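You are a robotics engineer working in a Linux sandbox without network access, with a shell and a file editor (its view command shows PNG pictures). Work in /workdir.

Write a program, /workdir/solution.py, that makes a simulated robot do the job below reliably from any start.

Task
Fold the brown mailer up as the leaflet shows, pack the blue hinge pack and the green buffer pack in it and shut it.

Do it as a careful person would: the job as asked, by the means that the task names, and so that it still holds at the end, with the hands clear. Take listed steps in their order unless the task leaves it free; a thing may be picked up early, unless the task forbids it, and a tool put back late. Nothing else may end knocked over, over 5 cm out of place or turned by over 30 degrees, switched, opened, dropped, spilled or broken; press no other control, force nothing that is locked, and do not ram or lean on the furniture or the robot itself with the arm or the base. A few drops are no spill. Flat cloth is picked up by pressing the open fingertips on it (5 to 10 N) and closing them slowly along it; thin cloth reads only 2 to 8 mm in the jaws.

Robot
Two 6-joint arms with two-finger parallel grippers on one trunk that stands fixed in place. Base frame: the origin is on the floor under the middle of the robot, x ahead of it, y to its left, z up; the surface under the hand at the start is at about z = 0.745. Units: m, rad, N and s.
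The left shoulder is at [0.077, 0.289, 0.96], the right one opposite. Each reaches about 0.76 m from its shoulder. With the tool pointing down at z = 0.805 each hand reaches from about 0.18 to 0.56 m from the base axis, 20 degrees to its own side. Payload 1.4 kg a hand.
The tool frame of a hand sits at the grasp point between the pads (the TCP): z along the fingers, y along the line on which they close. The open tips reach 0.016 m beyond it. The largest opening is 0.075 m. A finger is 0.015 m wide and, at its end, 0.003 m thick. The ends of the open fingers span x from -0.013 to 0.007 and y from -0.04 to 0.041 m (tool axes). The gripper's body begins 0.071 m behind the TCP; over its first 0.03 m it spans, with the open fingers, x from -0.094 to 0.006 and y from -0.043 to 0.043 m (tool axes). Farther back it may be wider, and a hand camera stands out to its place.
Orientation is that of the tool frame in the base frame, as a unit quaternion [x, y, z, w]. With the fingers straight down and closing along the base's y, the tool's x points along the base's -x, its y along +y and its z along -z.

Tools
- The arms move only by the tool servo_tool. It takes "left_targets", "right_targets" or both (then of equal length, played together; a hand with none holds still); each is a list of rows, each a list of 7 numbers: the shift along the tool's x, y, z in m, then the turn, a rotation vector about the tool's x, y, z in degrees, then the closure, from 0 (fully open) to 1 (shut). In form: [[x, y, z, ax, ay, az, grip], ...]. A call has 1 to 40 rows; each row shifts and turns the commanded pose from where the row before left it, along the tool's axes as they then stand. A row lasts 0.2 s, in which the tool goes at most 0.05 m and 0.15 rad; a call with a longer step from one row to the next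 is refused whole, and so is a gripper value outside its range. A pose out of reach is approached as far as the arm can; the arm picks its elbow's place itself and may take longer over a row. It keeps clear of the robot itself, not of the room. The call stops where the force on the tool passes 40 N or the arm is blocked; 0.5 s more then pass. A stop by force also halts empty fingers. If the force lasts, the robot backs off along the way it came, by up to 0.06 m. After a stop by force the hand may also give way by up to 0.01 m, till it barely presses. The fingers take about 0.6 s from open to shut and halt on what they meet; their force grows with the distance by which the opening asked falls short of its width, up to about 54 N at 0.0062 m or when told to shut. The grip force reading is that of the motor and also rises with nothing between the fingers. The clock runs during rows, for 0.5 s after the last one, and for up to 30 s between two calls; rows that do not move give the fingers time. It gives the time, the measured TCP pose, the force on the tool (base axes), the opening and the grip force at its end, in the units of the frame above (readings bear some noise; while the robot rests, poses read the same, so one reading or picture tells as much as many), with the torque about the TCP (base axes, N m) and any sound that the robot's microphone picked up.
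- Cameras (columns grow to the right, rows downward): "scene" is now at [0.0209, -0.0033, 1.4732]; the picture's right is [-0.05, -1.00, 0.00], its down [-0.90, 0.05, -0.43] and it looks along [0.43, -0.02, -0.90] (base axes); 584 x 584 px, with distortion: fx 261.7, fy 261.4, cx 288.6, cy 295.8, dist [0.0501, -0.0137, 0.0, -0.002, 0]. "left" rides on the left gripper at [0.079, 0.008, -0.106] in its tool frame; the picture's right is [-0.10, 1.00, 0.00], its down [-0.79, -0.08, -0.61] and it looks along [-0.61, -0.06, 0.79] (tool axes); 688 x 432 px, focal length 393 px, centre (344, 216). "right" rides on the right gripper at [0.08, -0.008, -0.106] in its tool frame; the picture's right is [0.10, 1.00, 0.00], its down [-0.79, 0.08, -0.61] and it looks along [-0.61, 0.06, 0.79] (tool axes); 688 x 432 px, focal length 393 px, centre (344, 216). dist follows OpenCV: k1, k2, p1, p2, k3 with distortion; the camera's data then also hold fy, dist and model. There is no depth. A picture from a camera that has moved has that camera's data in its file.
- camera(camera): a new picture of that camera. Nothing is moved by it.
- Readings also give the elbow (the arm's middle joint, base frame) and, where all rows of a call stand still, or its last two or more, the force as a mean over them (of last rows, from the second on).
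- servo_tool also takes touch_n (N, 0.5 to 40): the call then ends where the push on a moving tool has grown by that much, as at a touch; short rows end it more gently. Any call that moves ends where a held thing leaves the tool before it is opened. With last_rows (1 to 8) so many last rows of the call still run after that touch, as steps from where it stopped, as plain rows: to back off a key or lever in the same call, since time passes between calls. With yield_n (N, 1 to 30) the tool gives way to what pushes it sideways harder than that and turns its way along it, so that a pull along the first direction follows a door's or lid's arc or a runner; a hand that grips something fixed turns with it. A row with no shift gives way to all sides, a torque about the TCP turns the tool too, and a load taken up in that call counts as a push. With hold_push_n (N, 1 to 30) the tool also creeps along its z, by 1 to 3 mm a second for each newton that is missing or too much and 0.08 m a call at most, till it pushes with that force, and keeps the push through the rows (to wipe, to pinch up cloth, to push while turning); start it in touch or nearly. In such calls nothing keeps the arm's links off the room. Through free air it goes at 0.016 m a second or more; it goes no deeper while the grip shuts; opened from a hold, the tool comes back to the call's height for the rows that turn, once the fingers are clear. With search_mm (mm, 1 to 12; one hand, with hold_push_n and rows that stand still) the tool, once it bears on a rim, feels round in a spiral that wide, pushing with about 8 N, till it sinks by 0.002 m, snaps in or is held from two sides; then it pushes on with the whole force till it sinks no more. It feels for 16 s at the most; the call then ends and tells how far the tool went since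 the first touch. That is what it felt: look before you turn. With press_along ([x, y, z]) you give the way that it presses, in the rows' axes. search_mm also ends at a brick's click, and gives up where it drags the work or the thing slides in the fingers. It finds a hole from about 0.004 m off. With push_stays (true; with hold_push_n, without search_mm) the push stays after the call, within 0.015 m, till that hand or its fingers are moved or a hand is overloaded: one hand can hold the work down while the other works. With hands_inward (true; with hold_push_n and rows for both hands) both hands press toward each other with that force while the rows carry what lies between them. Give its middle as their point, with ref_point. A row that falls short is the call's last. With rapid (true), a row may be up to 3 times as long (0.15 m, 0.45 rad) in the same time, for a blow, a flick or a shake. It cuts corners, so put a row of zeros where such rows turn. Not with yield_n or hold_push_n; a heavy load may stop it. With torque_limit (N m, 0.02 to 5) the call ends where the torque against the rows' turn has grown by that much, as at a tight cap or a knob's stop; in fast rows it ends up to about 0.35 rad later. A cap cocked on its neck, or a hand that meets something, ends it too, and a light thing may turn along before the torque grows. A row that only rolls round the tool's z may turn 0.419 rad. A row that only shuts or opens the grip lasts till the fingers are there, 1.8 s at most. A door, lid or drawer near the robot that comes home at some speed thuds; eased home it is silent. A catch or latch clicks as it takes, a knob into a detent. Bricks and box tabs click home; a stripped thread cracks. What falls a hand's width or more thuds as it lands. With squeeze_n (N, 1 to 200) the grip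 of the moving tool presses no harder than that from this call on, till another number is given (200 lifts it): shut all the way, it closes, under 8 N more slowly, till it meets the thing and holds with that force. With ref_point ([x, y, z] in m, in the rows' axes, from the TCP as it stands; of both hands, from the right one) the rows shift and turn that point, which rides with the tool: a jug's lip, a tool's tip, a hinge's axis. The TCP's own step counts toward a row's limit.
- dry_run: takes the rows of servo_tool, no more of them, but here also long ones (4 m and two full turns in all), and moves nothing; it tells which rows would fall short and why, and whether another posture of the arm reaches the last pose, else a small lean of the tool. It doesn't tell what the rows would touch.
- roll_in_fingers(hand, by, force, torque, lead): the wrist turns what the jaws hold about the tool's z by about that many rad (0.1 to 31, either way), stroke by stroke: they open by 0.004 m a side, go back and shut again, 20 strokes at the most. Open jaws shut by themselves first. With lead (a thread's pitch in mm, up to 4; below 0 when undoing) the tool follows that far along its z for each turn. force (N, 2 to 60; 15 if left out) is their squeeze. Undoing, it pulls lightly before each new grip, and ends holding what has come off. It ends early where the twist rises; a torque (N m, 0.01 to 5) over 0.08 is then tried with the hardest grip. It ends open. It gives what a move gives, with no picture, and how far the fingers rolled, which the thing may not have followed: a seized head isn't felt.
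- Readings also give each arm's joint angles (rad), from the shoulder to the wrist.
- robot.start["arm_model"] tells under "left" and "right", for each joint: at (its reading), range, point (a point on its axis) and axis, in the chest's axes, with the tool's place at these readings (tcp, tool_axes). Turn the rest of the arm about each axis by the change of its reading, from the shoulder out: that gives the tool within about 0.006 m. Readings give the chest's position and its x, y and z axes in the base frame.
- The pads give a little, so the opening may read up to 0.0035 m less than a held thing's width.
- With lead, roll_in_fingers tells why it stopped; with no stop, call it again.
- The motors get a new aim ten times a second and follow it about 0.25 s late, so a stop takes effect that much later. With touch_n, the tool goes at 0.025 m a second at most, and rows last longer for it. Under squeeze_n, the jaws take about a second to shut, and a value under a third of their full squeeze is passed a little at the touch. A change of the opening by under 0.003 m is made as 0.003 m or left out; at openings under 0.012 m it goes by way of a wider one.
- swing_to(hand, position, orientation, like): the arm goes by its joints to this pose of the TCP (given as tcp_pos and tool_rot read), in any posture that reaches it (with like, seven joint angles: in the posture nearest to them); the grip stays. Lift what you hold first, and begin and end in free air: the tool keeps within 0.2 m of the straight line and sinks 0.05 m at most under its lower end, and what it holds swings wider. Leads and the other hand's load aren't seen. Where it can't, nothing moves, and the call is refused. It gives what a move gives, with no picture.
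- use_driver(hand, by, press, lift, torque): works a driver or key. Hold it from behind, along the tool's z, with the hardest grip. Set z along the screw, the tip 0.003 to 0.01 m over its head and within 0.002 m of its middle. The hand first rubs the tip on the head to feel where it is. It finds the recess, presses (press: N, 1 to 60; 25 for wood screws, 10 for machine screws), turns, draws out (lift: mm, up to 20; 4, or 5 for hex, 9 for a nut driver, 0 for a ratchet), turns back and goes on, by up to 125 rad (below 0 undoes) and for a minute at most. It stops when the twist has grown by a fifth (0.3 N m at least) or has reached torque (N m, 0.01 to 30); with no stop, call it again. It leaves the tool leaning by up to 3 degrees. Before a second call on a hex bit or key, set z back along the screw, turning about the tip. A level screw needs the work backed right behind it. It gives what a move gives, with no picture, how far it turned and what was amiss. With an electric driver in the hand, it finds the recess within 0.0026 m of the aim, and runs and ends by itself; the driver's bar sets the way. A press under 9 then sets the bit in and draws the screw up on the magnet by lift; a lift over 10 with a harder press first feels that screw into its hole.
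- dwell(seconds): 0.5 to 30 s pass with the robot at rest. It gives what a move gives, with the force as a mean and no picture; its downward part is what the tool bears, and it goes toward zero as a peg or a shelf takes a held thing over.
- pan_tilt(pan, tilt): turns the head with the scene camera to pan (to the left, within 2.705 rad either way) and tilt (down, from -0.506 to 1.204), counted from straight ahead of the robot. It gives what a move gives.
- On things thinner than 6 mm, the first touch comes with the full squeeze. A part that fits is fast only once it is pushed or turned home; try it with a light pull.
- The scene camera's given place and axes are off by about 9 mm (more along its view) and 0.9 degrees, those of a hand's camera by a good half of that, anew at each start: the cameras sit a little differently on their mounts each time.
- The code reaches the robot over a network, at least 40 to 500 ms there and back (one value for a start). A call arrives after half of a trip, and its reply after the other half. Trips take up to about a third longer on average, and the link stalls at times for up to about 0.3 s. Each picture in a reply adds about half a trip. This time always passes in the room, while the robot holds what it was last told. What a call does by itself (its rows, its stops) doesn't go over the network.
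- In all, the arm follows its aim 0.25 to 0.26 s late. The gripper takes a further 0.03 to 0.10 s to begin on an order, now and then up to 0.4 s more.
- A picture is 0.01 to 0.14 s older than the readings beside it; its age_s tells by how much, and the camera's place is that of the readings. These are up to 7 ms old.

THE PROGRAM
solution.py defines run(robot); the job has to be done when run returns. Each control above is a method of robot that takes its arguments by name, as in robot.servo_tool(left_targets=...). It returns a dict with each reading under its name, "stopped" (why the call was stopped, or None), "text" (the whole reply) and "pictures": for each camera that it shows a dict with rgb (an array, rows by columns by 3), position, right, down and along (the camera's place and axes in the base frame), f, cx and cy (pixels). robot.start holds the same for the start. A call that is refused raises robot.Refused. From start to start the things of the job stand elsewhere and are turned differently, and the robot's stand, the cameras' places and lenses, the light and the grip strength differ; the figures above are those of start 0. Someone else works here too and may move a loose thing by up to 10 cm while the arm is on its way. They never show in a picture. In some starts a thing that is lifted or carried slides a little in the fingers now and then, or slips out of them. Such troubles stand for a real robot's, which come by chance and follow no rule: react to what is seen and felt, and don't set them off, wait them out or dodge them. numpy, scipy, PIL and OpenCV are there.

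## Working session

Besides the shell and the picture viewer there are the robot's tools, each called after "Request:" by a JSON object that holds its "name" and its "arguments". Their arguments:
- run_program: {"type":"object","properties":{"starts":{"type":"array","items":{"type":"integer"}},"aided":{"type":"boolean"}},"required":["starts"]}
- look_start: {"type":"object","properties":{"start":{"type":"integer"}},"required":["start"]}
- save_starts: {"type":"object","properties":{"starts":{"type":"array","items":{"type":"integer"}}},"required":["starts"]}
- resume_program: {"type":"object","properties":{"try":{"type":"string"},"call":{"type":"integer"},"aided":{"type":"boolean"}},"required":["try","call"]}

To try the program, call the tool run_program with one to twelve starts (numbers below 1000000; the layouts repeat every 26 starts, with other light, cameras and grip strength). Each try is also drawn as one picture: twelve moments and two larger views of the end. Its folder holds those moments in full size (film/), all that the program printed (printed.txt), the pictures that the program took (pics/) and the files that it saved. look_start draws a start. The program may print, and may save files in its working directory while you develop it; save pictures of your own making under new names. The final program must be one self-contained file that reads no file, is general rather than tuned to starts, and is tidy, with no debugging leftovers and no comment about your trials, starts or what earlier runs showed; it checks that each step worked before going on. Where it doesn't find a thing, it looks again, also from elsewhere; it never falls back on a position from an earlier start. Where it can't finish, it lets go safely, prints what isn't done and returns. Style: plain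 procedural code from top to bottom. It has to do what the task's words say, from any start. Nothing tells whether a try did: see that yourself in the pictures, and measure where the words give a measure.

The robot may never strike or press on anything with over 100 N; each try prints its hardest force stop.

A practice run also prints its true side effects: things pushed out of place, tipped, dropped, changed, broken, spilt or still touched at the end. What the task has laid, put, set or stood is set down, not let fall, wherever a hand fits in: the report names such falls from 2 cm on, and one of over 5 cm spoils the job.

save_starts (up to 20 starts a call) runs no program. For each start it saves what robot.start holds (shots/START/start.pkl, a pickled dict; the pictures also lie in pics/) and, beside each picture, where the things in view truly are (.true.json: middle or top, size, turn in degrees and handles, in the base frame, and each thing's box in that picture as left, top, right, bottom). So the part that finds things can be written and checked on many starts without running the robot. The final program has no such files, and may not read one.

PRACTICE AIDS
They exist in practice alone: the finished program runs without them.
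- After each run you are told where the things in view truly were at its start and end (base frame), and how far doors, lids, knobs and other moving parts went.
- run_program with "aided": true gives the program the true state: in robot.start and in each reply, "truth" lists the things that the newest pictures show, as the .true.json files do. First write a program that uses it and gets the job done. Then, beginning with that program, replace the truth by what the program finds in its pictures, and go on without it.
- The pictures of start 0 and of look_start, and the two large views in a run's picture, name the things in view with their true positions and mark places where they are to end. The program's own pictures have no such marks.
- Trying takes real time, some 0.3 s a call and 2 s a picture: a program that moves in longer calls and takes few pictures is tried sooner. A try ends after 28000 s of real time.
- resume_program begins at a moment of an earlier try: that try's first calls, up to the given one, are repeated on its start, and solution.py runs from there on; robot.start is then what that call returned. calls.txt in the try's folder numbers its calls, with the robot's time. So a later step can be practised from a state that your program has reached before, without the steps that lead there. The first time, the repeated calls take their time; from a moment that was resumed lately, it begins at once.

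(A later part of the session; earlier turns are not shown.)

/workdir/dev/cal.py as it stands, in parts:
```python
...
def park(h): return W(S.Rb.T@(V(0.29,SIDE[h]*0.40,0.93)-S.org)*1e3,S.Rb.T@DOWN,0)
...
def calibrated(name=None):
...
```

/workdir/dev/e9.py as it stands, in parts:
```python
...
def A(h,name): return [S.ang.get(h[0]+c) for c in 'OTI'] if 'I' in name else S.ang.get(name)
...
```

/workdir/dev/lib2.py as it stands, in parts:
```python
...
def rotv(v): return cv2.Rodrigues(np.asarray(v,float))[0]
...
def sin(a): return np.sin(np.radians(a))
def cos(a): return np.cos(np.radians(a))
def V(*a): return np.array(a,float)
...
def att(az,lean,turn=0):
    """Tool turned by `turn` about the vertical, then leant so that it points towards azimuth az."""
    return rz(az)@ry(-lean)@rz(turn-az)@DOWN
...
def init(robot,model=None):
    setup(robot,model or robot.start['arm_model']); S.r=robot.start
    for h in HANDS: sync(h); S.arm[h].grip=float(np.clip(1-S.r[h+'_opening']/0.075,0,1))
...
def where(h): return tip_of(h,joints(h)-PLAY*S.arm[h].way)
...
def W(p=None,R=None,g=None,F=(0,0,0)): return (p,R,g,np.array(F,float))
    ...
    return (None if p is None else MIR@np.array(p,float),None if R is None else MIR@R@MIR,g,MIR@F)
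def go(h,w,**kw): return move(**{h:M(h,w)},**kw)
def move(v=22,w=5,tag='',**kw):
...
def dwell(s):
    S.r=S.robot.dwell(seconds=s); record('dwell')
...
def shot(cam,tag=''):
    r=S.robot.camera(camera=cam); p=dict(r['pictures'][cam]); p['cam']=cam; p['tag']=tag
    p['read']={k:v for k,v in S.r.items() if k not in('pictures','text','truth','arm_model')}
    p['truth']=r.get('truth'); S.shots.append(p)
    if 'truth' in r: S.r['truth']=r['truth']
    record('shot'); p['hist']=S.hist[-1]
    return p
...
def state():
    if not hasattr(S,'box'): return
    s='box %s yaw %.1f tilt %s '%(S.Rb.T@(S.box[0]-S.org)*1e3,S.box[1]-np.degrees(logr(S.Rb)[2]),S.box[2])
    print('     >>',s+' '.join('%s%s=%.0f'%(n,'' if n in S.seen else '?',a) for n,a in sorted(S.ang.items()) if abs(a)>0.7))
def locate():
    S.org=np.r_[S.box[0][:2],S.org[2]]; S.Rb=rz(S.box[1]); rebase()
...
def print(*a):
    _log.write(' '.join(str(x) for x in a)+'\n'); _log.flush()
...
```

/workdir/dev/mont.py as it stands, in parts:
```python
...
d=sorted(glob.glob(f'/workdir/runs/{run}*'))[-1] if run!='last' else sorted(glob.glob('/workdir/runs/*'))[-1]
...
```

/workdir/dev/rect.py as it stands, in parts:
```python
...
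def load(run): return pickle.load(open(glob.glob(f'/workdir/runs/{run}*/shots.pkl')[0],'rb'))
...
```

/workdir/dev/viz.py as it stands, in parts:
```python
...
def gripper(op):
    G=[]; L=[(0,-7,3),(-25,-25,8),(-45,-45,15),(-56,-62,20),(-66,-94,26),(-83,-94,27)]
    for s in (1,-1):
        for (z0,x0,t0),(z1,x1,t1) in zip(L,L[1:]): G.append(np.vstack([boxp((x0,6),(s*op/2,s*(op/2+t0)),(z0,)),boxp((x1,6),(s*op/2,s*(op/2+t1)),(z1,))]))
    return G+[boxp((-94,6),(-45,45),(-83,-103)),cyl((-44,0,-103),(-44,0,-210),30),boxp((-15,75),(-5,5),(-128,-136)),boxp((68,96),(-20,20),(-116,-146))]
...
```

```bash
cd /workdir; cat dev/e9.py; echo ------; cat dev/e8.py; echo -----; cat dev/build.py | cut -c1-200; echo ----; cat dev/logs.sh dev/show.sh; echo ----; cat dev/viz.py; echo ---; cat dev/off.py
```

```text
def hold(h,x,y,R=att(-90,30),F=14):
    go(h,[W((x,y,80),R,1),W((x,y,12))]); go(h,[W((x,y,3)),W((x,y,3),F=(0,0,-F))],v=4)
def wh(h): p=where(h)[0]; return p*[1,SIDE[h],1]
def A(h,name): return [S.ang.get(h[0]+c) for c in 'OTI'] if 'I' in name else S.ang.get(name)
def lift(h,x,edge,r,lean,over,press,name,rise,fast):
    locate()
    R=att(-90,lean); f=R[:,1]*37.5*np.sign(-R[1,1]); P=lambda y,z:V(x,y,z)+f
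    go(h,[W(P(edge+4,50),R,0),W(P(edge+4,12))]); go(h,[W(P(edge+4,1)),W(P(edge+4,1),F=(0,0,-2.5))],v=4)
    p0=wh(h)-f; z0=p0[2]; F0=S.r[h+'_ft_force']
    go(h,[W(P(edge+2,z0),F=(0,0,-2)),W(P(edge-over,z0),F=(0,0,-1.5))],v=4); p1=wh(h)-f; F1=S.r[h+'_ft_force']; dwell(1); a1=A(h,name); a2=p3=None
    if press:
        go(h,W(F=(0,0,-press))); dwell(1.5); a2=A(h,name); p3=wh(h)-f
    go(h,[W(P(edge-r+(r-over)*cos(a),z0+r*sin(a))) for a in rise[fast:]],v=100 if fast else 30,**(dict(rapid=True) if fast else {})); p2=wh(h)-f; a3=A(h,name); dwell(2)
    print(h,name,'lean',lean,'over',over,'press',press,'fast',fast,'z0 %.1f'%z0,'pushed',p1,F1,a1,'pressed',p3,a2,'up',p2,'=>',a3,A(h,name))
    ok=S.ang.get(name)>3
    go(h,[W(P(edge-r+r*cos(rise[-1]),z0+r*sin(rise[-1]))),W(P(edge+15,45)),W(P(edge+15,90))])
    return ok
def main(robot):
    init(robot); calibrated(); move(left=park('left'),right=park('right'))
    T={'2':((4,25,18,0),(8,25,18,0)),'7':((20,25,0,0),(35,25,0,0)),'0':((8,25,0,3),(20,25,0,3))}
    k={375:'2',425:'7',325:'0'}[round(S.true0[0][0]*1e3)]
    for h,t in zip(HANDS,T[k]):
        o=OTHER[h]; hold(o,0,40); shot('scene')
        for x,e,r,n,rise in ((100,165,60,'be',(12,24,36,45)),(-95,165,60,'fe',(12,24,36,45)),(0,248,110,'I',(8,16,24,32))):
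            if not 0.25<S.org[0]+x/1e3<0.5: continue
            for rep in range(3):
                if lift(h,x,e,r,*t[:3],h[0]+n,rise,t[3]): break
        go(o,[W((0,40,3)),W((0,40,100))]); move(left=park('left'),right=park('right'))
------
def hold(h,x,y,R=att(-90,30),F=10):
    go(h,[W((x,y,80),R,1),W((x,y,12))]); go(h,[W((x,y,3)),W((x,y,3),F=(0,0,-F))],v=4,tag='hold')
def touch(h,p,R,f):
    """p: place of the fingertip, f: tool middle relative to it. Returns the table's height."""
    go(h,W(V(p[0],p[1],8)+f,R),v=8); z=8
    while z>-10:
        z-=2; go(h,W(V(p[0],p[1],z)+f))
        if where(h)[0][2]-S.arm[h].aim[0][2]>1.2 and S.r[h+'_ft_force'][2]>2: break
    return where(h)[0][2]-f[2]
def lift_ear(h,x):
    R=att(-90,22); f=R[:,1]*37.5*np.sign(R[2,1]); P=lambda y,z:V(x,y,z)+f
    go(h,W(P(176,60),R,0)); z0=touch(h,(x,176),R,f)
    go(h,[W(P(176,z0+1)),W(P(151,z0+.5))],v=3)
    go(h,[W(P(105+46*cos(a),z0+56*sin(a))) for a in range(8,49,8)],tag='ear z0=%.1f'%z0)
    go(h,W(P(176,60)),v=10,tag='free'); return z0
def main(robot):
    init(robot); cal2(); S.verbose=False
    move(left=W([0,250,150],DOWN,0),right=W([0,-250,150],DOWN,1)); shot('scene')
    hold('right',-30,40,att(-70,35)); locate()
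    z0=lift_ear('left',100)
    R=att(-90,52)
    go('left',[W((108,190,60),R,1),W((108,180,z0+4))])
    go('left',W((108,122,z0+4)),v=6,tag='under')
    B=lambda a,y,r=45,d=4.5:V(66.5+r*cos(a)+d*sin(a),y,1.5+r*sin(a)-d*cos(a))
    go('left',W(B(20,118)),v=6,tag='20')
    go('left',W(B(25,100)),v=6,tag='25')
    go('left',W(B(45,95),att(-95,50)),tag='45')
    go('left',W(B(70,90,50),att(-105,45)),tag='70'); shot('scene')
    go('left',W(B(90,80,55),att(-115,40)),tag='90'); shot('scene')
    for a in (105,120,135,150):
        go('left',W(B(a,70,55),att(-115,35)),tag=str(a)); shot('scene')
    dwell(10); state()
    go('left',[W(B(a,70,55)) for a in (135,120,105,90,75)]+[W(B(70,160,55)),W((100,250,150))],tag='free'); shot('scene'); state()
-----
import sys,glob,pickle
C={}
for f in sorted(glob.glob('/workdir/runs/*/cal.pkl')):
    b=open(f,'rb').read(); C[pickle.loads(b)['key']]=b; C[f.split('/')[-2].split('_')[1]]=b
src=''.join(open('/workdir/dev/%s.py'%n).read() for n in ['lib2','vis','cal']+sys.argv[1:])
am=pickle.load(open('/workdir/shots/0/start.pkl','rb'))['arm_model']
open('/workdir/solution.py','w').write(src+'CACHE=%r\nMODEL=pickle.loads(%r)\n'%(C,pickle.dumps(am)))
compile(src,'s','exec')
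----
#!/bin/bash
n=$(ls -d /workdir/runs/* | tail -1 | sed 's/.*runs.\([0-9]*\)_.*/\1/'); for d in /workdir/runs/${1:-$n}_*; do echo "== $d"; cut -c1-${W:-200} $d/log.txt; done
#!/bin/bash
d=$(ls -d /workdir/runs/* | tail -1); echo $d; cat $d/log.txt | cut -c1-220 | tail -${N:-200}; [ -n "$1" ] && python3 /workdir/dev/mont.py last "$@"
----
import numpy as np,cv2,pickle,glob,sys
def rotv(v): return cv2.Rodrigues(np.asarray(v,float))[0]
def sym(p): return p+[(x,-y) for x,y in p[::-1]]
PAN={'base':(None,(0,0),(0,0),sym([(-66.5,108),(66.5,108)])),
 'F':('base',(-66.5,0),(0,1),sym([(-134,105),(-66.5,105)])),'B':('base',(66.5,0),(0,-1),sym([(66.5,105),(135,105)])),
 'Lid':('B',(135,0),(0,-1),sym([(135,97),(263,97)])),'Tuck':('Lid',(263,0),(0,-1),sym([(263,93),(303,93),(315,89),(322,81),(324,72)]))}
for c,s in (('l',1),('r',-1)):
    m=lambda P:[(x,s*y) for x,y in P]; ear=[(70,105),(70,161),(74,165),(117,165),(130,142),(132,105)]
    PAN[c+'fe']=('F',(0,s*105),(s,0),m([(-x,y) for x,y in ear])); PAN[c+'be']=('B',(0,s*105),(s,0),m(ear))
    PAN[c+'O']=('base',(0,s*108),(s,0),m([(-68,108),(-68,176),(68,176),(68,108)])); PAN[c+'T']=(c+'O',(0,s*176),(s,0),m([(-64,176),(-64,183),(64,183),(64,176)]))
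    PAN[c+'I']=(c+'T',(0,s*183),(s,0),m([(-64,183),(-61.5,248),(61.5,248),(64,183)]))
    PAN[c+'W']=('Lid',(0,s*97),(s,0),m([(136,97),(146,122),(160,136),(175,146),(187,152),(200,155),(238,155),(256,97)]))
def panels(ang):
    T={};out={}
    for n,(par,piv,ax,poly) in PAN.items():
        R,t=T[par] if par else (np.eye(3),np.array([0,0,1.5])); r=rotv(np.r_[ax,0]*np.radians(ang.get(n,0))); p=np.r_[piv,0.]
        T[n]=(R@r,R@(p-r@p)+t); out[n]=np.c_[poly,np.zeros(len(poly))]@T[n][0].T+T[n][1]
    return out
def boxp(x,y,z): return np.array([(a,b,c) for a in x for b in y for c in z],float)
def cyl(a,b,r):
    d=np.array(b,float)-a; d/=np.linalg.norm(d); u=np.cross(d,[.3,.5,.8]); u/=np.linalg.norm(u); v=np.cross(d,u)
    return np.array([np.array(e)+r*(np.cos(t)*u+np.sin(t)*v) for e in (a,b) for t in np.arange(0,6.28,.52)])
def gripper(op):
    G=[]; L=[(0,-7,3),(-25,-25,8),(-45,-45,15),(-56,-62,20),(-66,-94,26),(-83,-94,27)]
    for s in (1,-1):
        for (z0,x0,t0),(z1,x1,t1) in zip(L,L[1:]): G.append(np.vstack([boxp((x0,6),(s*op/2,s*(op/2+t0)),(z0,)),boxp((x1,6),(s*op/2,s*(op/2+t1)),(z1,))]))
    return G+[boxp((-94,6),(-45,45),(-83,-103)),cyl((-44,0,-103),(-44,0,-210),30),boxp((-15,75),(-5,5),(-128,-136)),boxp((68,96),(-20,20),(-116,-146))]
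def scene(H):
    O=[]; c,yaw,_=H['box']; R=H['Rb'].T@rotv([0,0,np.radians(yaw)]); t=H['Rb'].T@(c-H['org'])*1e3; t[2]=0
    for n,P in panels(H['ang']).items(): O.append((P@R.T+t,(90,150,200)))
    w=lambda P:(np.array(P)-H['org'])@H['Rb']*1e3
    for h,((p,Rh),op,(P,A)) in H['hand'].items():
        col=(200,90,40) if h=='left' else (60,60,200); P=w(P); A=A@H['Rb']
        O+=[(g@Rh.T+p,col) for g in gripper(op)]
        wc=p+Rh@[-44,0,-182]; d=(P[4]-wc)/np.linalg.norm(P[4]-wc)
        O+=[(cyl(wc+d*30,wc+d*88,31),col),(cyl(P[3]-A[3]*35,P[3]+A[3]*35,31),col),(cyl(P[3],P[2],28),col)]
    O.append((w(boxp((0,.16),(-.35,.35),(.83,.866))),(90,90,90)))
    return O
VIEWS={'front':([0,-1,0],[0,0,-1]),'left':([-1,0,0],[0,0,-1]),'top':([0,-1,0],[-1,0,0])}
def draw(H,title='',k=0.9,Wd=480,Ht=330):
    O=scene(H); ims=[]
    for n,(r,d) in VIEWS.items():
        A=np.array([r,d],float); im=np.full((Ht,Wd,3),255,'uint8'); c=np.array([Wd/2,Ht-20 if n!='top' else Ht/2+20]); dep=np.cross(r,d)
        if n!='top': cv2.line(im,(0,Ht-20),(Wd,Ht-20),(0,0,0),1)
        for P,col in sorted(O,key=lambda o:-(o[0]@dep).mean()):
            hull=cv2.convexHull(((P@A.T*k+c)*8).astype('int32')); o=im.copy(); cv2.fillConvexPoly(o,hull,col,cv2.LINE_AA,3)
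            im=cv2.addWeighted(o,.3,im,.7,0); cv2.polylines(im,[hull],True,tuple(int(x*.6) for x in col),1,cv2.LINE_AA,3)
        cv2.putText(im,title+' '+n,(4,14),0,.45,(0,0,0),1); cv2.rectangle(im,(0,0),(Wd-1,Ht-1),(0,0,0)); ims.append(im)
    return np.hstack(ims)
if __name__=='__main__':
    d=sorted(glob.glob('/workdir/runs/'+('' if sys.argv[1]=='last' else sys.argv[1])+'*'))[-1]; H=pickle.load(open(d+'/shots.pkl','rb'))['hist']
    cv2.imwrite('/tmp/m.png',np.vstack([draw(H[int(i)],'#%s %s'%(i,H[int(i)]['tag'])) for i in sys.argv[2:]]))
---
# offline: exec the library with a perfect robot
import pickle,os,sys,numpy as np
os.chdir('/tmp')
def lib(*names):
    g={}
    exec(''.join(open('/workdir/dev/%s.py'%n).read() for n in names),g); g['print']=print
    st=pickle.load(open('/workdir/shots/0/start.pkl','rb'))
    class Mock:
        start=st
        def servo_tool(s,**kw):
            r=dict(g['S'].r); r['text']=''; r['stopped']=None
            for h in g['HANDS']:
                a=g['S'].arm[h]; r[h+'_joint angles']=np.insert(a.q,2,0); r[h+'_opening']=0.075*(1-a.grip)
                for row in kw.get(h+'_targets',[]):
                    if np.linalg.norm(row[:3])>.05 or np.linalg.norm(row[3:6])>8.5: print('LONG ROW',h,np.round(row,3))
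            return r
        def dwell(s,seconds): return s.servo_tool()
    g['init'](Mock()); g['S'].verbose=False
    return g
```

View /workdir/start0/pics/000_scene.png

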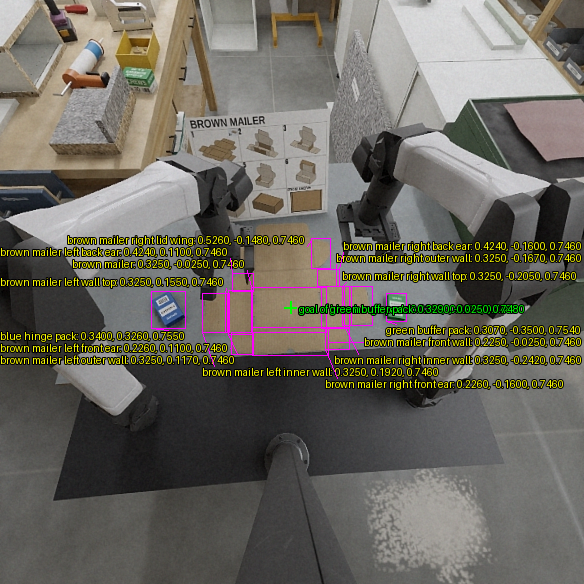

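```bash
cd /workdir; ls runs; ls runs/020*; cat dev/mont.py; ls pics start0 start0/pics; python3 -c "
import json;d=json.load(open('shots/0/pics/000_scene.true.json'))
T=d['things'] if isinstance(d,dict) else d
for t in T: print(t)
"
```

```text
003_start0
004_start0
005_start0
006_start2
007_start2
008_start2
009_start2
010_start2
011_start2
011_start7
012_start2
013_start2
014_start2
015_start2
016_start2
017_start2
018_start2
019_start0
019_start2
019_start7
020_start0
020_start2
020_start7
runs/020_start0:
calls.txt
film
film.png
log.txt
pics
printed.txt
shots.pkl
solution.py

runs/020_start2:
calls.txt
film
film.png
log.txt
pics
printed.txt
shots.pkl
solution.py

runs/020_start7:
calls.txt
film
film.png
log.txt
pics
printed.txt
shots.pkl
solution.py
import cv2,numpy as np,sys,glob,os
# usage: mont.py run [cols] [filter...]
run=sys.argv[1]
d=sorted(glob.glob(f'/workdir/runs/{run}*'))[-1] if run!='last' else sorted(glob.glob('/workdir/runs/*'))[-1]
cols=int(sys.argv[2]) if len(sys.argv)>2 else 2
fs=[f for f in sorted(glob.glob(d+'/pics/*.png')) if not os.path.basename(f).startswith('000')]
sel=sys.argv[3:]
if sel:
    if ':' in sel[0]:
        a,b=sel[0].split(':'); fs=fs[int(a) if a else None:int(b) if b else None]
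    else: fs=[f for f in fs if any(s in os.path.basename(f) for s in sel)]
W=min(688,1500//cols);H=int(W*432/688)
I=[]
for f in fs:
    im=cv2.imread(f)
    if 'scene' in f:
        c=os.environ.get('CROP','140,350,125').split(','); y0,y1,x0=map(int,c); w=int((y1-y0)*688/432)
        im=im[y0:y1,x0:x0+w]
    im=cv2.resize(im,(W,H),interpolation=cv2.INTER_CUBIC if 'scene' in f else cv2.INTER_AREA)
    cv2.putText(im,os.path.basename(f)[:-4],(5,18),0,0.55,(0,255,255),2); I.append(im)
while len(I)%cols: I.append(I[0]*0)
cv2.imwrite('/tmp/m.png',np.vstack([np.hstack(I[i:i+cols]) for i in range(0,len(I),cols)]))
print(d,len(fs))
pics:

start0:
pics

start0/pics:
000_left.json
000_left.png
000_right.json
000_right.png
000_scene.json
000_scene.png
{'name': 'brown mailer', 'centre': [0.325, -0.025, 0.746], 'size': [0.216, 0.133, 0.003], 'yaw': -90.0, 'tilt': 0, 'foot_top_z': [0.745, 0.748], 'box': [251, 287, 326, 332]}
{'name': 'blue hinge pack', 'centre': [0.34, 0.326, 0.755], 'size': [0.055, 0.095, 0.021], 'yaw': 123.0, 'tilt': 0, 'foot_top_z': [0.745, 0.766], 'box': [151, 291, 185, 328]}
{'name': 'brown mailer inside', 'top': [0.329, -0.025, 0.748], 'size': [0.172, 0.106], 'yaw': -90.0}
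{'name': 'green buffer pack', 'centre': [0.307, -0.35, 0.754], 'size': [0.05, 0.075, 0.019], 'yaw': -103.0, 'tilt': 0, 'foot_top_z': [0.745, 0.764], 'box': [386, 293, 406, 321]}
{'name': 'brown mailer left outer wall', 'centre': [0.325, 0.117, 0.746], 'moves': 'turns', 'axis': [1.0, 0.0, 0.0], 'pivot': [0.325, 0.083, 0.746], 'now': 0.0, 'shut_open': [90.0, 0.0], 'box': [228, 290, 252, 334]}
{'name': 'brown mailer right wall top', 'centre': [0.325, -0.205, 0.746], 'moves': 'turns', 'axis': [-1.0, 0.0, 0.0], 'pivot': [0.325, -0.201, 0.746], 'now': 0.0, 'shut_open': [90.0, 0.0], 'box': [342, 286, 351, 325]}
{'name': 'brown mailer left wall top', 'centre': [0.325, 0.155, 0.746], 'moves': 'turns', 'axis': [1.0, 0.0, 0.0], 'pivot': [0.325, 0.151, 0.746], 'now': 0.0, 'shut_open': [90.0, 0.0], 'box': [225, 293, 229, 332]}
{'name': 'brown mailer right outer wall', 'centre': [0.325, -0.167, 0.746], 'moves': 'turns', 'axis': [-1.0, 0.0, 0.0], 'pivot': [0.325, -0.133, 0.746], 'now': 0.0, 'shut_open': [90.0, 0.0], 'box': [321, 286, 349, 328]}
{'name': 'brown mailer right inner wall', 'centre': [0.325, -0.242, 0.746], 'handles': [[0.325, -0.267, 0.746]], 'moves': 'turns', 'axis': [-1.0, 0.0, 0.0], 'pivot': [0.325, -0.208, 0.746], 'now': 0.0, 'shut_open': [90.0, 0.0], 'box': [344, 286, 372, 325]}
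{'name': 'brown mailer right back ear', 'centre': [0.424, -0.16, 0.746], 'handles': [[0.42, -0.184, 0.746]], 'moves': 'turns', 'axis': [-1.0, 0.0, 0.0], 'pivot': [0.426, -0.13, 0.746], 'now': 0.0, 'shut_open': [90.0, 0.0], 'box': [317, 269, 339, 286]}
{'name': 'brown mailer left inner wall', 'centre': [0.325, 0.192, 0.746], 'handles': [[0.325, 0.217, 0.746]], 'moves': 'turns', 'axis': [1.0, 0.0, 0.0], 'pivot': [0.325, 0.158, 0.746], 'now': 0.0, 'shut_open': [90.0, 0.0], 'box': [202, 293, 227, 332]}
{'name': 'brown mailer left front ear', 'centre': [0.226, 0.11, 0.746], 'handles': [[0.23, 0.134, 0.746]], 'moves': 'turns', 'axis': [1.0, 0.0, 0.0], 'pivot': [0.224, 0.08, 0.746], 'now': -0.0, 'shut_open': [90.0, 0.0], 'box': [231, 332, 253, 354]}
{'name': 'brown mailer left back ear', 'centre': [0.424, 0.11, 0.746], 'handles': [[0.42, 0.134, 0.746]], 'moves': 'turns', 'axis': [1.0, 0.0, 0.0], 'pivot': [0.426, 0.08, 0.746], 'now': 0.0, 'shut_open': [90.0, 0.0], 'box': [232, 273, 253, 291]}
{'name': 'brown mailer right front ear', 'centre': [0.226, -0.16, 0.746], 'handles': [[0.23, -0.184, 0.746]], 'moves': 'turns', 'axis': [-1.0, 0.0, 0.0], 'pivot': [0.224, -0.13, 0.746], 'now': -0.0, 'shut_open': [90.0, 0.0], 'box': [325, 327, 349, 349]}
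{'name': 'brown mailer front wall', 'centre': [0.225, -0.025, 0.746], 'moves': 'turns', 'axis': [0.0, 1.0, 0.0], 'pivot': [0.259, -0.025, 0.746], 'now': 0.0, 'shut_open': [90.0, 0.0], 'box': [252, 327, 328, 355]}
{'name': 'brown mailer right lid wing', 'centre': [0.526, -0.148, 0.746], 'handles': [[0.539, -0.173, 0.746]], 'moves': 'turns', 'axis': [-1.0, 0.0, 0.0], 'pivot': [0.523, -0.122, 0.746], 'now': 0.0, 'shut_open': [90.0, 0.0], 'box': [311, 238, 330, 268]}
```

```bash
cd /workdir; cat > dev/chk.py <<'EOF'
import sys; sys.path.insert(0,'/workdir/dev')
import numpy as np, off, viz
from scipy.spatial import ConvexHull
def hulls(op):
    return [ConvexHull(g).equations for g in viz.gripper(op)]
def pan_pts():
    out={}
    import cv2
    for n,(_,_,_,poly) in viz.PAN.items():
        P=np.array(poly,float); pts=[]
        for a,b in zip(P,np.roll(P,-1,0)): pts+=[a+(b-a)*t for t in np.arange(0,1,2/np.linalg.norm(b-a))]
        for x in np.arange(P[:,0].min(),P[:,0].max(),4):
            for y in np.arange(P[:,1].min(),P[:,1].max(),4):
                if cv2.pointPolygonTest(P.astype('float32'),(float(x),float(y)),False)>0: pts.append((x,y))
        out[n]=np.c_[np.array(pts),np.zeros(len(pts))]
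    return out
PTS=pan_pts()
def placed(ang):
    T={};out={}
    for n,(par,piv,ax,poly) in viz.PAN.items():
        R,t=T[par] if par else (np.eye(3),np.array([0,0,1.5])); r=viz.rotv(np.r_[ax,0]*np.radians(ang.get(n,0))); p=np.r_[piv,0.]
        T[n]=(R@r,R@(p-r@p)+t); out[n]=PTS[n]@T[n][0].T+T[n][1]
    return out
def clear(p,R,op,ang,lim=12):
    H=hulls(op); res={}
    for n,P in placed(ang).items():
        Q=(P-p)@R; d=[(Q@E[:,:3].T+E[:,3]).max(1).min()-1.5 for E in H]; i=int(np.argmin(d))
        if d[i]<lim: res[n]='%.0f%s'%(d[i],(['tip','f1','f2','f3','f4']*2+['rail','motor','mnt','cam'])[i])
    return res
def parts(g,h,p,R,op,q):
    S=g['S']; P,A=g['fk'](h,q,True); P=(P-S.org)@S.Rb*1e3; A=A@S.Rb
    G=[x@R.T+p for x in viz.gripper(op)]; wc=p+R@[-44,0,-182]; d=(P[4]-wc)/np.linalg.norm(P[4]-wc)
    return G+[viz.cyl(wc+d*30,wc+d*88,31),viz.cyl(P[3]-A[3]*35,P[3]+A[3]*35,31),viz.cyl(P[3],P[2],28)]
def check(g,h,wps,angs=None,box=(375,0),yaw=0,show=True,labels=None,q0=None):
    S=g['S']; S.org=np.array([box[0],box[1],745])/1e3; S.Rb=g['rz'](yaw); q=g['QMID'].copy() if q0 is None else q0; op=75; worst=[0,0,999,999]; prev=None
    for i,w in enumerate(wps):
        p,R,gr,_=g['M'](h,w); p=np.array(p,float); op=op if gr is None else 75*(1-gr)
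        if R is None: R=prev[1]
        if prev is None: prev=(p,g['DOWN'])
        for t in (.25,.5,.75,1): q,e=g['solve'](h,prev[0]+(p-prev[0])*t,prev[1]@g['rotv'](t*g['logr'](prev[1].T@R)),q)
        prev=(p,R); G=parts(g,h,p,R,op,q); z=[x[:,2].min() for x in G]
        Wd=np.vstack([np.vstack([x,(x[:,None]+x[None]).reshape(-1,3)/2]) for x in G])@S.Rb.T+S.org*1e3
        d=np.maximum(np.maximum(Wd[:,0]-160,np.abs(Wd[:,2]-848)-18),np.abs(Wd[:,1])-350).min()
        worst=[max(worst[0],e[0]),max(worst[1],e[1]),min(worst[2],min(z[10:])),min(worst[3],d)]
        if show: print(labels[i] if labels else i,p.round(0),'err %.0f %.0f'%e,'q',np.degrees(q).round(0),'z fing %.0f body %.0f'%(min(z[:10]),min(z[10:])),'plate %.0f'%d,clear(p,R,op,angs[i]) if angs else '')
    return np.round(worst)
EOF
cat > /tmp/t1.py <<'EOF'
import sys; sys.path.insert(0,'/workdir/dev')
from chk import *
g=off.lib('lib2'); globals().update({k:g[k] for k in 'V W sin cos att rz rx ry'.split()})
print(np.degrees(g['S'].arm['left'].lim).round(0).T)
def slot(sx,th,al,be,r,s,gr):
    rho=V(sx*cos(th),0,sin(th)); u=V(0,1,0)*cos(al)+V(-sx*sin(th),0,cos(th))*sin(al); z=-(u*cos(be)+rho*sin(be)); x=u*sin(be)-rho*cos(be)
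    return W(V(sx*66.5,105,1.5)+rho*r+u*s,np.column_stack([x,np.cross(z,x),z]),gr)
T=[(0,40,0,42,30),(20,38,10,42,33),(45,30,22,42,36),(70,15,30,44,40),(90,0,32,45,42),(120,-3,32,45,42),(150,-8,32,45,42)]
for sx,n,e in ((1,'B','lbe'),(-1,'F','lfe')):
    wps=[slot(sx,*t,0.92) for t in T]
    if sx<0: wps=[W(wps[0][0]+V(0,0,80),att(-90,40,90))]+wps; angs=[{}]
    else: angs=[]
    angs+=[{n:t[0],e:t[1],**({'B':88} if sx<0 else {})} for t in T]
    check(g,'left',wps,angs)
    for bx in (292,325,375,425): print(bx,[check(g,'left',wps,box=(bx,by),show=False) for by in (-125,-50,25,125)])
EOF
python3 /tmp/t1.py
```

```text
[[-146.  -86.    4.  -86.    4. -116.]
 [ 171.  116.  173.   86.  176.  116.]]
0 [108. 128.  21.] err 0 0 q [ 4. 60. 76. 39. 40.  6.] z fing 16 body 40 plate 201 {'lbe': '1tip'}
1 [ 99. 131.  35.] err 0 0 q [ 4. 53. 86. 33. 40. -6.] z fing 29 body 52 plate 210 {'lbe': '1tip'}
2 [ 83. 136.  44.] err 0 0 q [  4.  45.  96.  27.  37. -26.] z fing 37 body 50 plate 190 {'lbe': '1tip'}
3 [ 72. 144.  46.] err 0 0 q [  4.  41. 103.  27.  34. -55.] z fing 40 body 29 plate 191 {'lbe': '1tip', 'lW': '-1f3'}
4 [ 66. 147.  46.] err 0 0 q [  3.  39. 106.  30.  32. -84.] z fing 41 body 27 plate 195 {'lbe': '1tip', 'lW': '1f3'}
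5 [ 46. 147.  42.] err 0 0 q [  4.  28. 138. -17.  34. -89.] z fing 34 body 18 plate 129 {'lbe': '1tip', 'lW': '-1f3'}
6 [ 30. 147.  29.] err 0 0 q [  6.  43. 155. -71.  37. -99.] z fing 22 body 19 plate 47 {'lbe': '1tip', 'lI': '10rail', 'lW': '-2f4'}
292 [array([ 0.,  4., 18.,  7.]), array([ 0.,  6., 18., 17.]), array([ 0.,  1., 18., 13.]), array([ 3., 18., 18.,  6.])]
325 [array([ 0.,  2., 18.,  4.]), array([ 0.,  2., 18., 11.]), array([ 0.,  0., 18., 17.]), array([ 2., 15., 18., 10.])]
375 [array([ 0.,  0., 18., 37.]), array([ 0.,  0., 18., 38.]), array([ 0.,  0., 18., 54.]), array([ 1., 11., 18., 39.])]
425 [array([ 0.,  0., 18., 86.]), array([ 0.,  0., 18., 89.]), array([  0.,   0.,  18., 104.]), array([ 1.,  9., 18., 87.])]
0 [-108.  128.  101.] err 0 0 q [  6.   4. 150.  22.  50.  98.] z fing 91 body 104 plate 42 {}
1 [-108.  128.   21.] err 2 33 q [ -4.  60. 129.  47.  22. 116.] z fing 16 body 40 plate 12 {'lfe': '1tip'}
2 [-99. 131.  35.] err 1 36 q [ -5.  64. 125.  64.  16. 116.] z fing 29 body 48 plate 17 {'lfe': '1tip'}
3 [-83. 136.  44.] err 1 37 q [ -5.  69. 125.  86.   4. 116.] z fing 37 body 25 plate 35 {'lfe': '1tip'}
4 [-72. 144.  46.] err 4 44 q [ -8.  69. 125.  86.   4. 116.] z fing 40 body 26 plate 66 {'lfe': '1tip'}
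5 [-66. 147.  46.] err 8 61 q [ -9.  70. 125.  86.   4. 116.] z fing 41 body 24 plate 86 {'lfe': '1tip'}
6 [-46. 147.  42.] err 12 92 q [ -9.  70. 120.  86.   4. 116.] z fing 34 body 18 plate 135 {'lfe': '1tip', 'lW': '7f3'}
7 [-30. 147.  29.] err 16 123 q [ -9.  73. 116.  86.   4. 116.] z fing 22 body 10 plate 147 {'lfe': '1tip', 'lbe': '1f3', 'lI': '10rail', 'lW': '1f3'}
292 [array([ 18., 131.,  14., -18.]), array([ 18., 113.,   0., -18.]), array([ 16.,  98., -14., -18.]), array([ 13., 101., -24., -18.])]
325 [array([ 18., 136.,  18., -17.]), array([ 17., 120.,   7., -17.]), array([ 16., 108.,  -5., -17.]), array([ 27., 106., -13., -17.])]
375 [array([ 18., 144.,  18.,  12.]), array([ 17., 131.,  16.,  12.]), array([ 16., 121.,   7.,  12.]), array([ 13., 116.,   2.,  12.])]
425 [array([ 18., 152.,  18.,  62.]), array([ 17., 140.,  18.,  62.]), array([ 15., 132.,  17.,  62.]), array([ 14., 127.,  13.,  62.])]
```

```bash
cd /workdir; cat > dev/st.py <<'EOF'
def hold(h,x,y,R=att(-90,30),F=14):
    go(h,[W((x,y,100),R,1),W((x,y,12))]); go(h,[W((x,y,3)),W((x,y,3),F=(0,0,-F))],v=4)
def unhold(h):
    p=wh(h); go(h,[W(p),W(p+[0,10,110])]); move(**{h:park(h)})
def wh(h): p=where(h)[0]; return p*[1,SIDE[h],1]
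def slot(sx,th,al,be,r,s,g=None,F=(0,0,0)):
    rho=V(sx*cos(th),0,sin(th)); u=V(0,1,0)*cos(al)+V(-sx*sin(th),0,cos(th))*sin(al); z=-(u*cos(be)+rho*sin(be)); x=u*sin(be)-rho*cos(be)
    return W(V(sx*66.5,105,1.5)+rho*r+u*s,np.column_stack([x,np.cross(z,x),z]),g,F)
def flick(h,edge,az,r,turn=0,lean=20,over=25,rise=45):
    """edge: a point on the free edge; az: the way to the hinge. Returns P(d,z), the waypoint position for the working finger d mm in from the edge."""
    R=att(az,lean,turn); d=V(cos(az),sin(az),0); f=R[:,1]*37.5*np.sign(R[:,1]@d); P=lambda s,z:V(*edge,z)+d*s+f
    go(h,[W(P(-4,50),R,0),W(P(-4,12))]); go(h,[W(P(-4,1)),W(P(-4,1),F=(0,0,-2.5))],v=4)
    z0=(wh(h)-f)[2]
    go(h,[W(P(-2,z0),F=(0,0,-2)),W(P(over,z0),F=(0,0,-1.5))],v=4); dwell(1)
    go(h,W(P(r-(r-over)*cos(rise),z0+r*sin(rise))),v=100,rapid=True); dwell(0.5)
    print('flick',h,edge,'z0 %.1f'%z0,'err',(where(h)[0]-S.arm[h].aim[0])); state()
    return P,z0
EOF
cat > dev/e10.py <<'EOF'
def main(robot):
    init(robot); calibrated(); move(left=park('left'),right=park('right'))
    h,o='left','right'
    hold(o,20,30); shot('scene')
    for k in range(4):
        locate(); P,z0=flick(h,(100,165),-90,60)
        if S.ang['lbe']>25: break
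        go(h,[W(P(-15,45)),W(P(-15,70))])
    go(h,[W(P(60-50*cos(a)+(3 if a>50 else 0),2+50*sin(a))) for a in (50,65,80)],tag='ear up'); dwell(1)
    go(h,[W(P(60-50*cos(a),2+50*sin(a))) for a in (60,45)]+[W(P(-10,50)),W(P(-15,80))],tag='ear free')
    al=S.ang['lbe']
    go(h,[slot(1,0,al,0,42,85,0.62),slot(1,0,al,0,42,32)],tag='in'); shot('left')
    go(h,slot(1,0,al,0,42,32,0.92),tag='slot')
    for t in [(20,38,10,42,33),(45,30,22,42,38),(70,15,28,44,43),(90,0,30,45,45)]:
        go(h,slot(1,*t),v=10,w=4,tag=str(t))
    shot('scene'); shot('left')
    go(h,slot(1,90,0,30,45,45,1),tag='pinch')
    go(h,slot(1,90,-15,30,45,45),tag='-15'); go(h,slot(1,90,-30,30,45,45),tag='-30'); go(h,slot(1,90,-5,30,45,45),tag='-5')
    unhold(o); shot('scene'); state()
    for th in (105,120,135): go(h,slot(1,th,-5,30,45,45),tag=str(th))
    shot('scene'); dwell(20); state()
    go(h,[slot(1,th,-5,30,45,45) for th in (120,105,90,80)],tag='back')
    go(h,[slot(1,80,0,30,45,45,0.75),slot(1,80,0,30,45+35,45+60)],tag='out'); move(left=park('left')); shot('scene'); state()
    h,o='right','left'
    locate(); hold(o,-10,60,att(-90,30))
    for k in range(4):
        locate(); P,z0=flick(h,(-134,60),0,67,-90,rise=35)
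        if S.ang['F']>15: break
        go(h,[W(P(-10,45)),W(P(-10,70))])
    shot('scene')
EOF
python3 dev/build.py st e10
```

```text
(no output)
```

Request:
{"name": "run_program", "arguments": {"starts": [2], "aided": true}}

```text
start 2: the program crashed; ended at 31 s after 16 calls; force stops 0; side effects: spares mailer is still touched; picture: runs/021_start2/film.png
truly, at the start (base frame, m): brown mailer middle [0.375, -0.025, 0.746], turned -90.0 degrees; blue hinge pack middle [0.44, 0.312, 0.755], turned 83.0 degrees; brown mailer inside top [0.379, -0.025, 0.748], turned -90.0 degrees; green buffer pack middle [0.389, -0.379, 0.754], turned -79.0 degrees; brown mailer left front ear middle [0.276, 0.11, 0.746], turned to -0.0 degrees (shut 90.0, open 0.0); brown mailer right front ear middle [0.276, -0.16, 0.746], turned to -0.0 degrees (shut 90.0, open 0.0); brown mailer front wall middle [0.275, -0.025, 0.746], turned to 0.0 degrees (shut 90.0, open 0.0); brown mailer left outer wall middle [0.375, 0.117, 0.746], turned to 0.0 degrees (shut 90.0, open 0.0); brown mailer right outer wall middle [0.375, -0.167, 0.746], turned to 0.0 degrees (shut 90.0, open 0.0); brown mailer right wall top middle [0.375, -0.205, 0.746], turned to 0.0 degrees (shut 90.0, open 0.0); brown mailer left wall top middle [0.375, 0.155, 0.746], turned to 0.0 degrees (shut 90.0, open 0.0); brown mailer right inner wall middle [0.375, -0.242, 0.746], turned to 0.0 degrees (shut 90.0, open 0.0); brown mailer left inner wall middle [0.375, 0.192, 0.746], turned to 0.0 degrees (shut 90.0, open 0.0); brown mailer right back ear middle [0.474, -0.16, 0.746], turned to 0.0 degrees (shut 90.0, open 0.0); brown mailer left back ear middle [0.474, 0.11, 0.746], turned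 to 0.0 degrees (shut 90.0, open 0.0); brown mailer back wall middle [0.476, -0.025, 0.746], turned to -0.0 degrees (shut 90.0, open 0.0)
truly, at the end (base frame, m): brown mailer middle [0.375, -0.025, 0.746], turned -90.0 degrees; blue hinge pack middle [0.44, 0.312, 0.755], turned 83.0 degrees; brown mailer inside top [0.379, -0.025, 0.748], turned -90.0 degrees; green buffer pack middle [0.389, -0.379, 0.754], turned -79.0 degrees; brown mailer left back ear middle [0.474, 0.105, 0.763], turned to 33.7 degrees (shut 90.0, open 0.0); brown mailer back wall middle [0.476, -0.025, 0.746], turned to -0.0 degrees (shut 90.0, open 0.0); brown mailer left lid wing middle [0.576, 0.098, 0.747], turned to 0.0 degrees (shut 90.0, open 0.0); brown mailer right outer wall middle [0.375, -0.167, 0.746], turned to 0.0 degrees (shut 90.0, open 0.0); brown mailer left outer wall middle [0.375, 0.118, 0.746], turned to 0.0 degrees (shut 90.0, open 0.0); brown mailer left wall top middle [0.375, 0.155, 0.746], turned to -0.0 degrees (shut 90.0, open 0.0); brown mailer right back ear middle [0.474, -0.16, 0.747], turned to 0.0 degrees (shut 90.0, open 0.0); brown mailer front wall middle [0.275, -0.025, 0.746], turned to 0.0 degrees (shut 90.0, open 0.0); brown mailer left inner wall middle [0.375, 0.192, 0.746], turned to -0.0 degrees (shut 90.0, open 0.0); brown mailer right wall top middle [0.375, -0.205, 0.746], turned to -0.0 degrees (shut 90.0, open 0.0); brown mailer right front ear middle [0.276, -0.16, 0.746], turned to 0.0 degrees (shut 90.0, open 0.0); brown mailer lid middle [0.574, -0.025, 0.746], turned to 0.0 degrees (shut 90.0, open 0.0)
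truly, parts that move: brown mailer left front ear turns from 90 (shut) to 0 (open) degrees: -0 at the start, -0 to -0 on the way, -0 at the end; brown mailer right front ear turns from 90 (shut) to 0 (open) degrees: -0 at the start, -0 to -0 on the way, 0 at the end; brown mailer front wall turns from 90 (shut) to 0 (open) degrees: 0 at the start, 0 to 0 on the way, 0 at the end; brown mailer left outer wall turns from 90 (shut) to 0 (open) degrees: 0 at the start, 0 to 0 on the way, 0 at the end; brown mailer right outer wall turns from 90 (shut) to 0 (open) degrees: 0 at the start, 0 to 0 on the way, 0 at the end; brown mailer right wall top turns from 90 (shut) to 0 (open) degrees: 0 at the start, 0 to 0 on the way, -0 at the end; brown mailer left wall top turns from 90 (shut) to 0 (open) degrees: 0 at the start, 0 to 0 on the way, -0 at the end; brown mailer right inner wall turns from 90 (shut) to 0 (open) degrees: 0 at the start, 0 to 0 on the way, -0 at the end
Traceback (most recent call last):
  File "solution.py", line 143, in run
    try: main(robot)
         ~~~~^^^^^^^
  File "solution.py", line 342, in main
    go(h,slot(1,*t),v=10,w=4,tag=str(t))
    ~~^^^^^^^^^^^^^^^^^^^^^^^^^^^^^^^^^^
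TypeError: go() got multiple values for argument 'w'
```

```bash
cd /workdir; CROP=100,380,70 dev/show.sh 3
```

```text
/workdir/runs/021_start2
flick left (100, 165) z0 -0.1 err [ 1.5 21.3 -4.1]
     >> box [0. 0. 0.] yaw 0.0 tilt 0 lbe=39
#11 ear up t=24 l at [101.1  92.   69. ] err [ 1.1 16.6  5. ] 3.4 F [-3.2, 3.2, 4.4] op 75.1
     >> box [0. 0. 0.] yaw 0.0 tilt 0 lbe=67
#13 ear free t=27 l at [100.8 143.7  93.2] err [ 0.8 -1.   0.3] 0.3 F [0.0, -0.5, -1.7] op 75.1
     >> box [0. 0. 0.] yaw 0.0 tilt 0 lbe=34
#14 in t=30 l at [108.4 131.8  20.1] err [-0.1  0.2  0.8] 0.2 F [0.5, -0.6, 1.1] op 28.1
     >> box [0. 0. 0.] yaw 0.0 tilt 0 lbe=34
#16 slot t=31 l at [107.4 131.9  18. ] err [-1.1  0.3 -1.3] 0.3 F [-0.8, -0.6, 0.4] op 5.9
     >> box [0. 0. 0.] yaw 0.0 tilt 0 lbe=34
/workdir/runs/021_start2 2
```

```bash
cd /workdir; sed -i 's/^def go(h,w,\*\*kw): return move(\*\*{h:M(h,w)},\*\*kw)/def go(h,way,**kw): return move(**{h:M(h,way)},**kw)/' dev/lib2.py; python3 dev/build.py st e10
```

```text
(no output)
```

Request:
{"name": "run_program", "arguments": {"starts": [2], "aided": true}}

```text
start 2: the program ran to its end; ended at 146 s after 69 calls; force stops 0; side effects: spares mailer is still touched; spares mailer left back ear is still touched; picture: runs/022_start2/film.png
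truly, at the start (base frame, m): brown mailer middle [0.375, -0.025, 0.746], turned -90.0 degrees; blue hinge pack middle [0.44, 0.312, 0.755], turned 83.0 degrees; brown mailer inside top [0.379, -0.025, 0.748], turned -90.0 degrees; green buffer pack middle [0.389, -0.379, 0.754], turned -79.0 degrees; brown mailer left front ear middle [0.276, 0.11, 0.746], turned to -0.0 degrees (shut 90.0, open 0.0); brown mailer right front ear middle [0.276, -0.16, 0.746], turned to -0.0 degrees (shut 90.0, open 0.0); brown mailer front wall middle [0.275, -0.025, 0.746], turned to 0.0 degrees (shut 90.0, open 0.0); brown mailer left outer wall middle [0.375, 0.117, 0.746], turned to 0.0 degrees (shut 90.0, open 0.0); brown mailer right outer wall middle [0.375, -0.167, 0.746], turned to 0.0 degrees (shut 90.0, open 0.0); brown mailer right wall top middle [0.375, -0.205, 0.746], turned to 0.0 degrees (shut 90.0, open 0.0); brown mailer left wall top middle [0.375, 0.155, 0.746], turned to 0.0 degrees (shut 90.0, open 0.0); brown mailer right inner wall middle [0.375, -0.242, 0.746], turned to 0.0 degrees (shut 90.0, open 0.0); brown mailer left inner wall middle [0.375, 0.192, 0.746], turned to 0.0 degrees (shut 90.0, open 0.0); brown mailer right back ear middle [0.474, -0.16, 0.746], turned to 0.0 degrees (shut 90.0, open 0.0); brown mailer left back ear middle [0.474, 0.11, 0.746], turned to 0.0 degrees (shut 90.0, open 0.0); brown mailer back wall middle [0.476, -0.025, 0.746], turned to -0.0 degrees (shut 90.0, open 0.0)
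truly, at the end (base frame, m): brown mailer middle [0.394, -0.047, 0.746], turned -87.0 degrees; blue hinge pack middle [0.436, 0.313, 0.755], turned 83.0 degrees; brown mailer inside top [0.398, -0.047, 0.748], turned -87.0 degrees; brown mailer left outer wall middle [0.386, 0.095, 0.747], turned to 0.2 degrees (shut 90.0, open 0.0); brown mailer left back ear middle [0.463, 0.092, 0.778], turned to 6.3 degrees (shut 90.0, open 0.0); brown mailer back wall middle [0.474, -0.042, 0.778], turned to 66.4 degrees (shut 90.0, open 0.0); brown mailer left wall top middle [0.384, 0.132, 0.747], turned to 1.0 degrees (shut 90.0, open 0.0); brown mailer left front ear middle [0.287, 0.082, 0.747], turned to -0.0 degrees (shut 90.0, open 0.0); brown mailer front wall middle [0.294, -0.053, 0.747], turned to 0.9 degrees (shut 90.0, open 0.0); brown mailer left inner wall middle [0.381, 0.169, 0.748], turned to 0.9 degrees (shut 90.0, open 0.0); brown mailer right front ear middle [0.303, -0.188, 0.748], turned to 1.2 degrees (shut 90.0, open 0.0); brown mailer left lid wing middle [0.531, 0.084, 0.852], turned to 0.0 degrees (shut 90.0, open 0.0); brown mailer lid middle [0.537, -0.039, 0.851], turned to -25.9 degrees (shut 90.0, open 0.0); brown mailer right outer wall middle [0.402, -0.189, 0.747], turned to 0.3 degrees (shut 90.0, open 0.0); brown mailer right wall top middle [0.405, -0.227, 0.747], turned to 1.1 degrees (shut 90.0, open 0.0); brown mailer right back ear middle [0.481, -0.177, 0.777], turned to 0.4 degrees (shut 90.0, open 0.0)
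truly, parts that move: brown mailer left front ear turns from 90 (shut) to 0 (open) degrees: -0 at the start, -0.1 to 0.1 on the way, -0 at the end; brown mailer right front ear turns from 90 (shut) to 0 (open) degrees: -0 at the start, -0 to 1.3 on the way, 1.2 at the end; brown mailer front wall turns from 90 (shut) to 0 (open) degrees: 0 at the start, 0 to 2.8 on the way, 0.9 at the end; brown mailer left outer wall turns from 90 (shut) to 0 (open) degrees: 0 at the start, -5.5 to 0.2 on the way, 0.2 at the end; brown mailer right outer wall turns from 90 (shut) to 0 (open) degrees: 0 at the start, 0 to 3.8 on the way, 0.3 at the end; brown mailer right wall top turns from 90 (shut) to 0 (open) degrees: 0 at the start, 0 to 1.6 on the way, 1.1 at the end; brown mailer left wall top turns from 90 (shut) to 0 (open) degrees: 0 at the start, 0 to 1 on the way, 1 at the end; brown mailer right inner wall turns from 90 (shut) to 0 (open) degrees: 0 at the start, 0 to 1.5 on the way, 1.2 at the end
```

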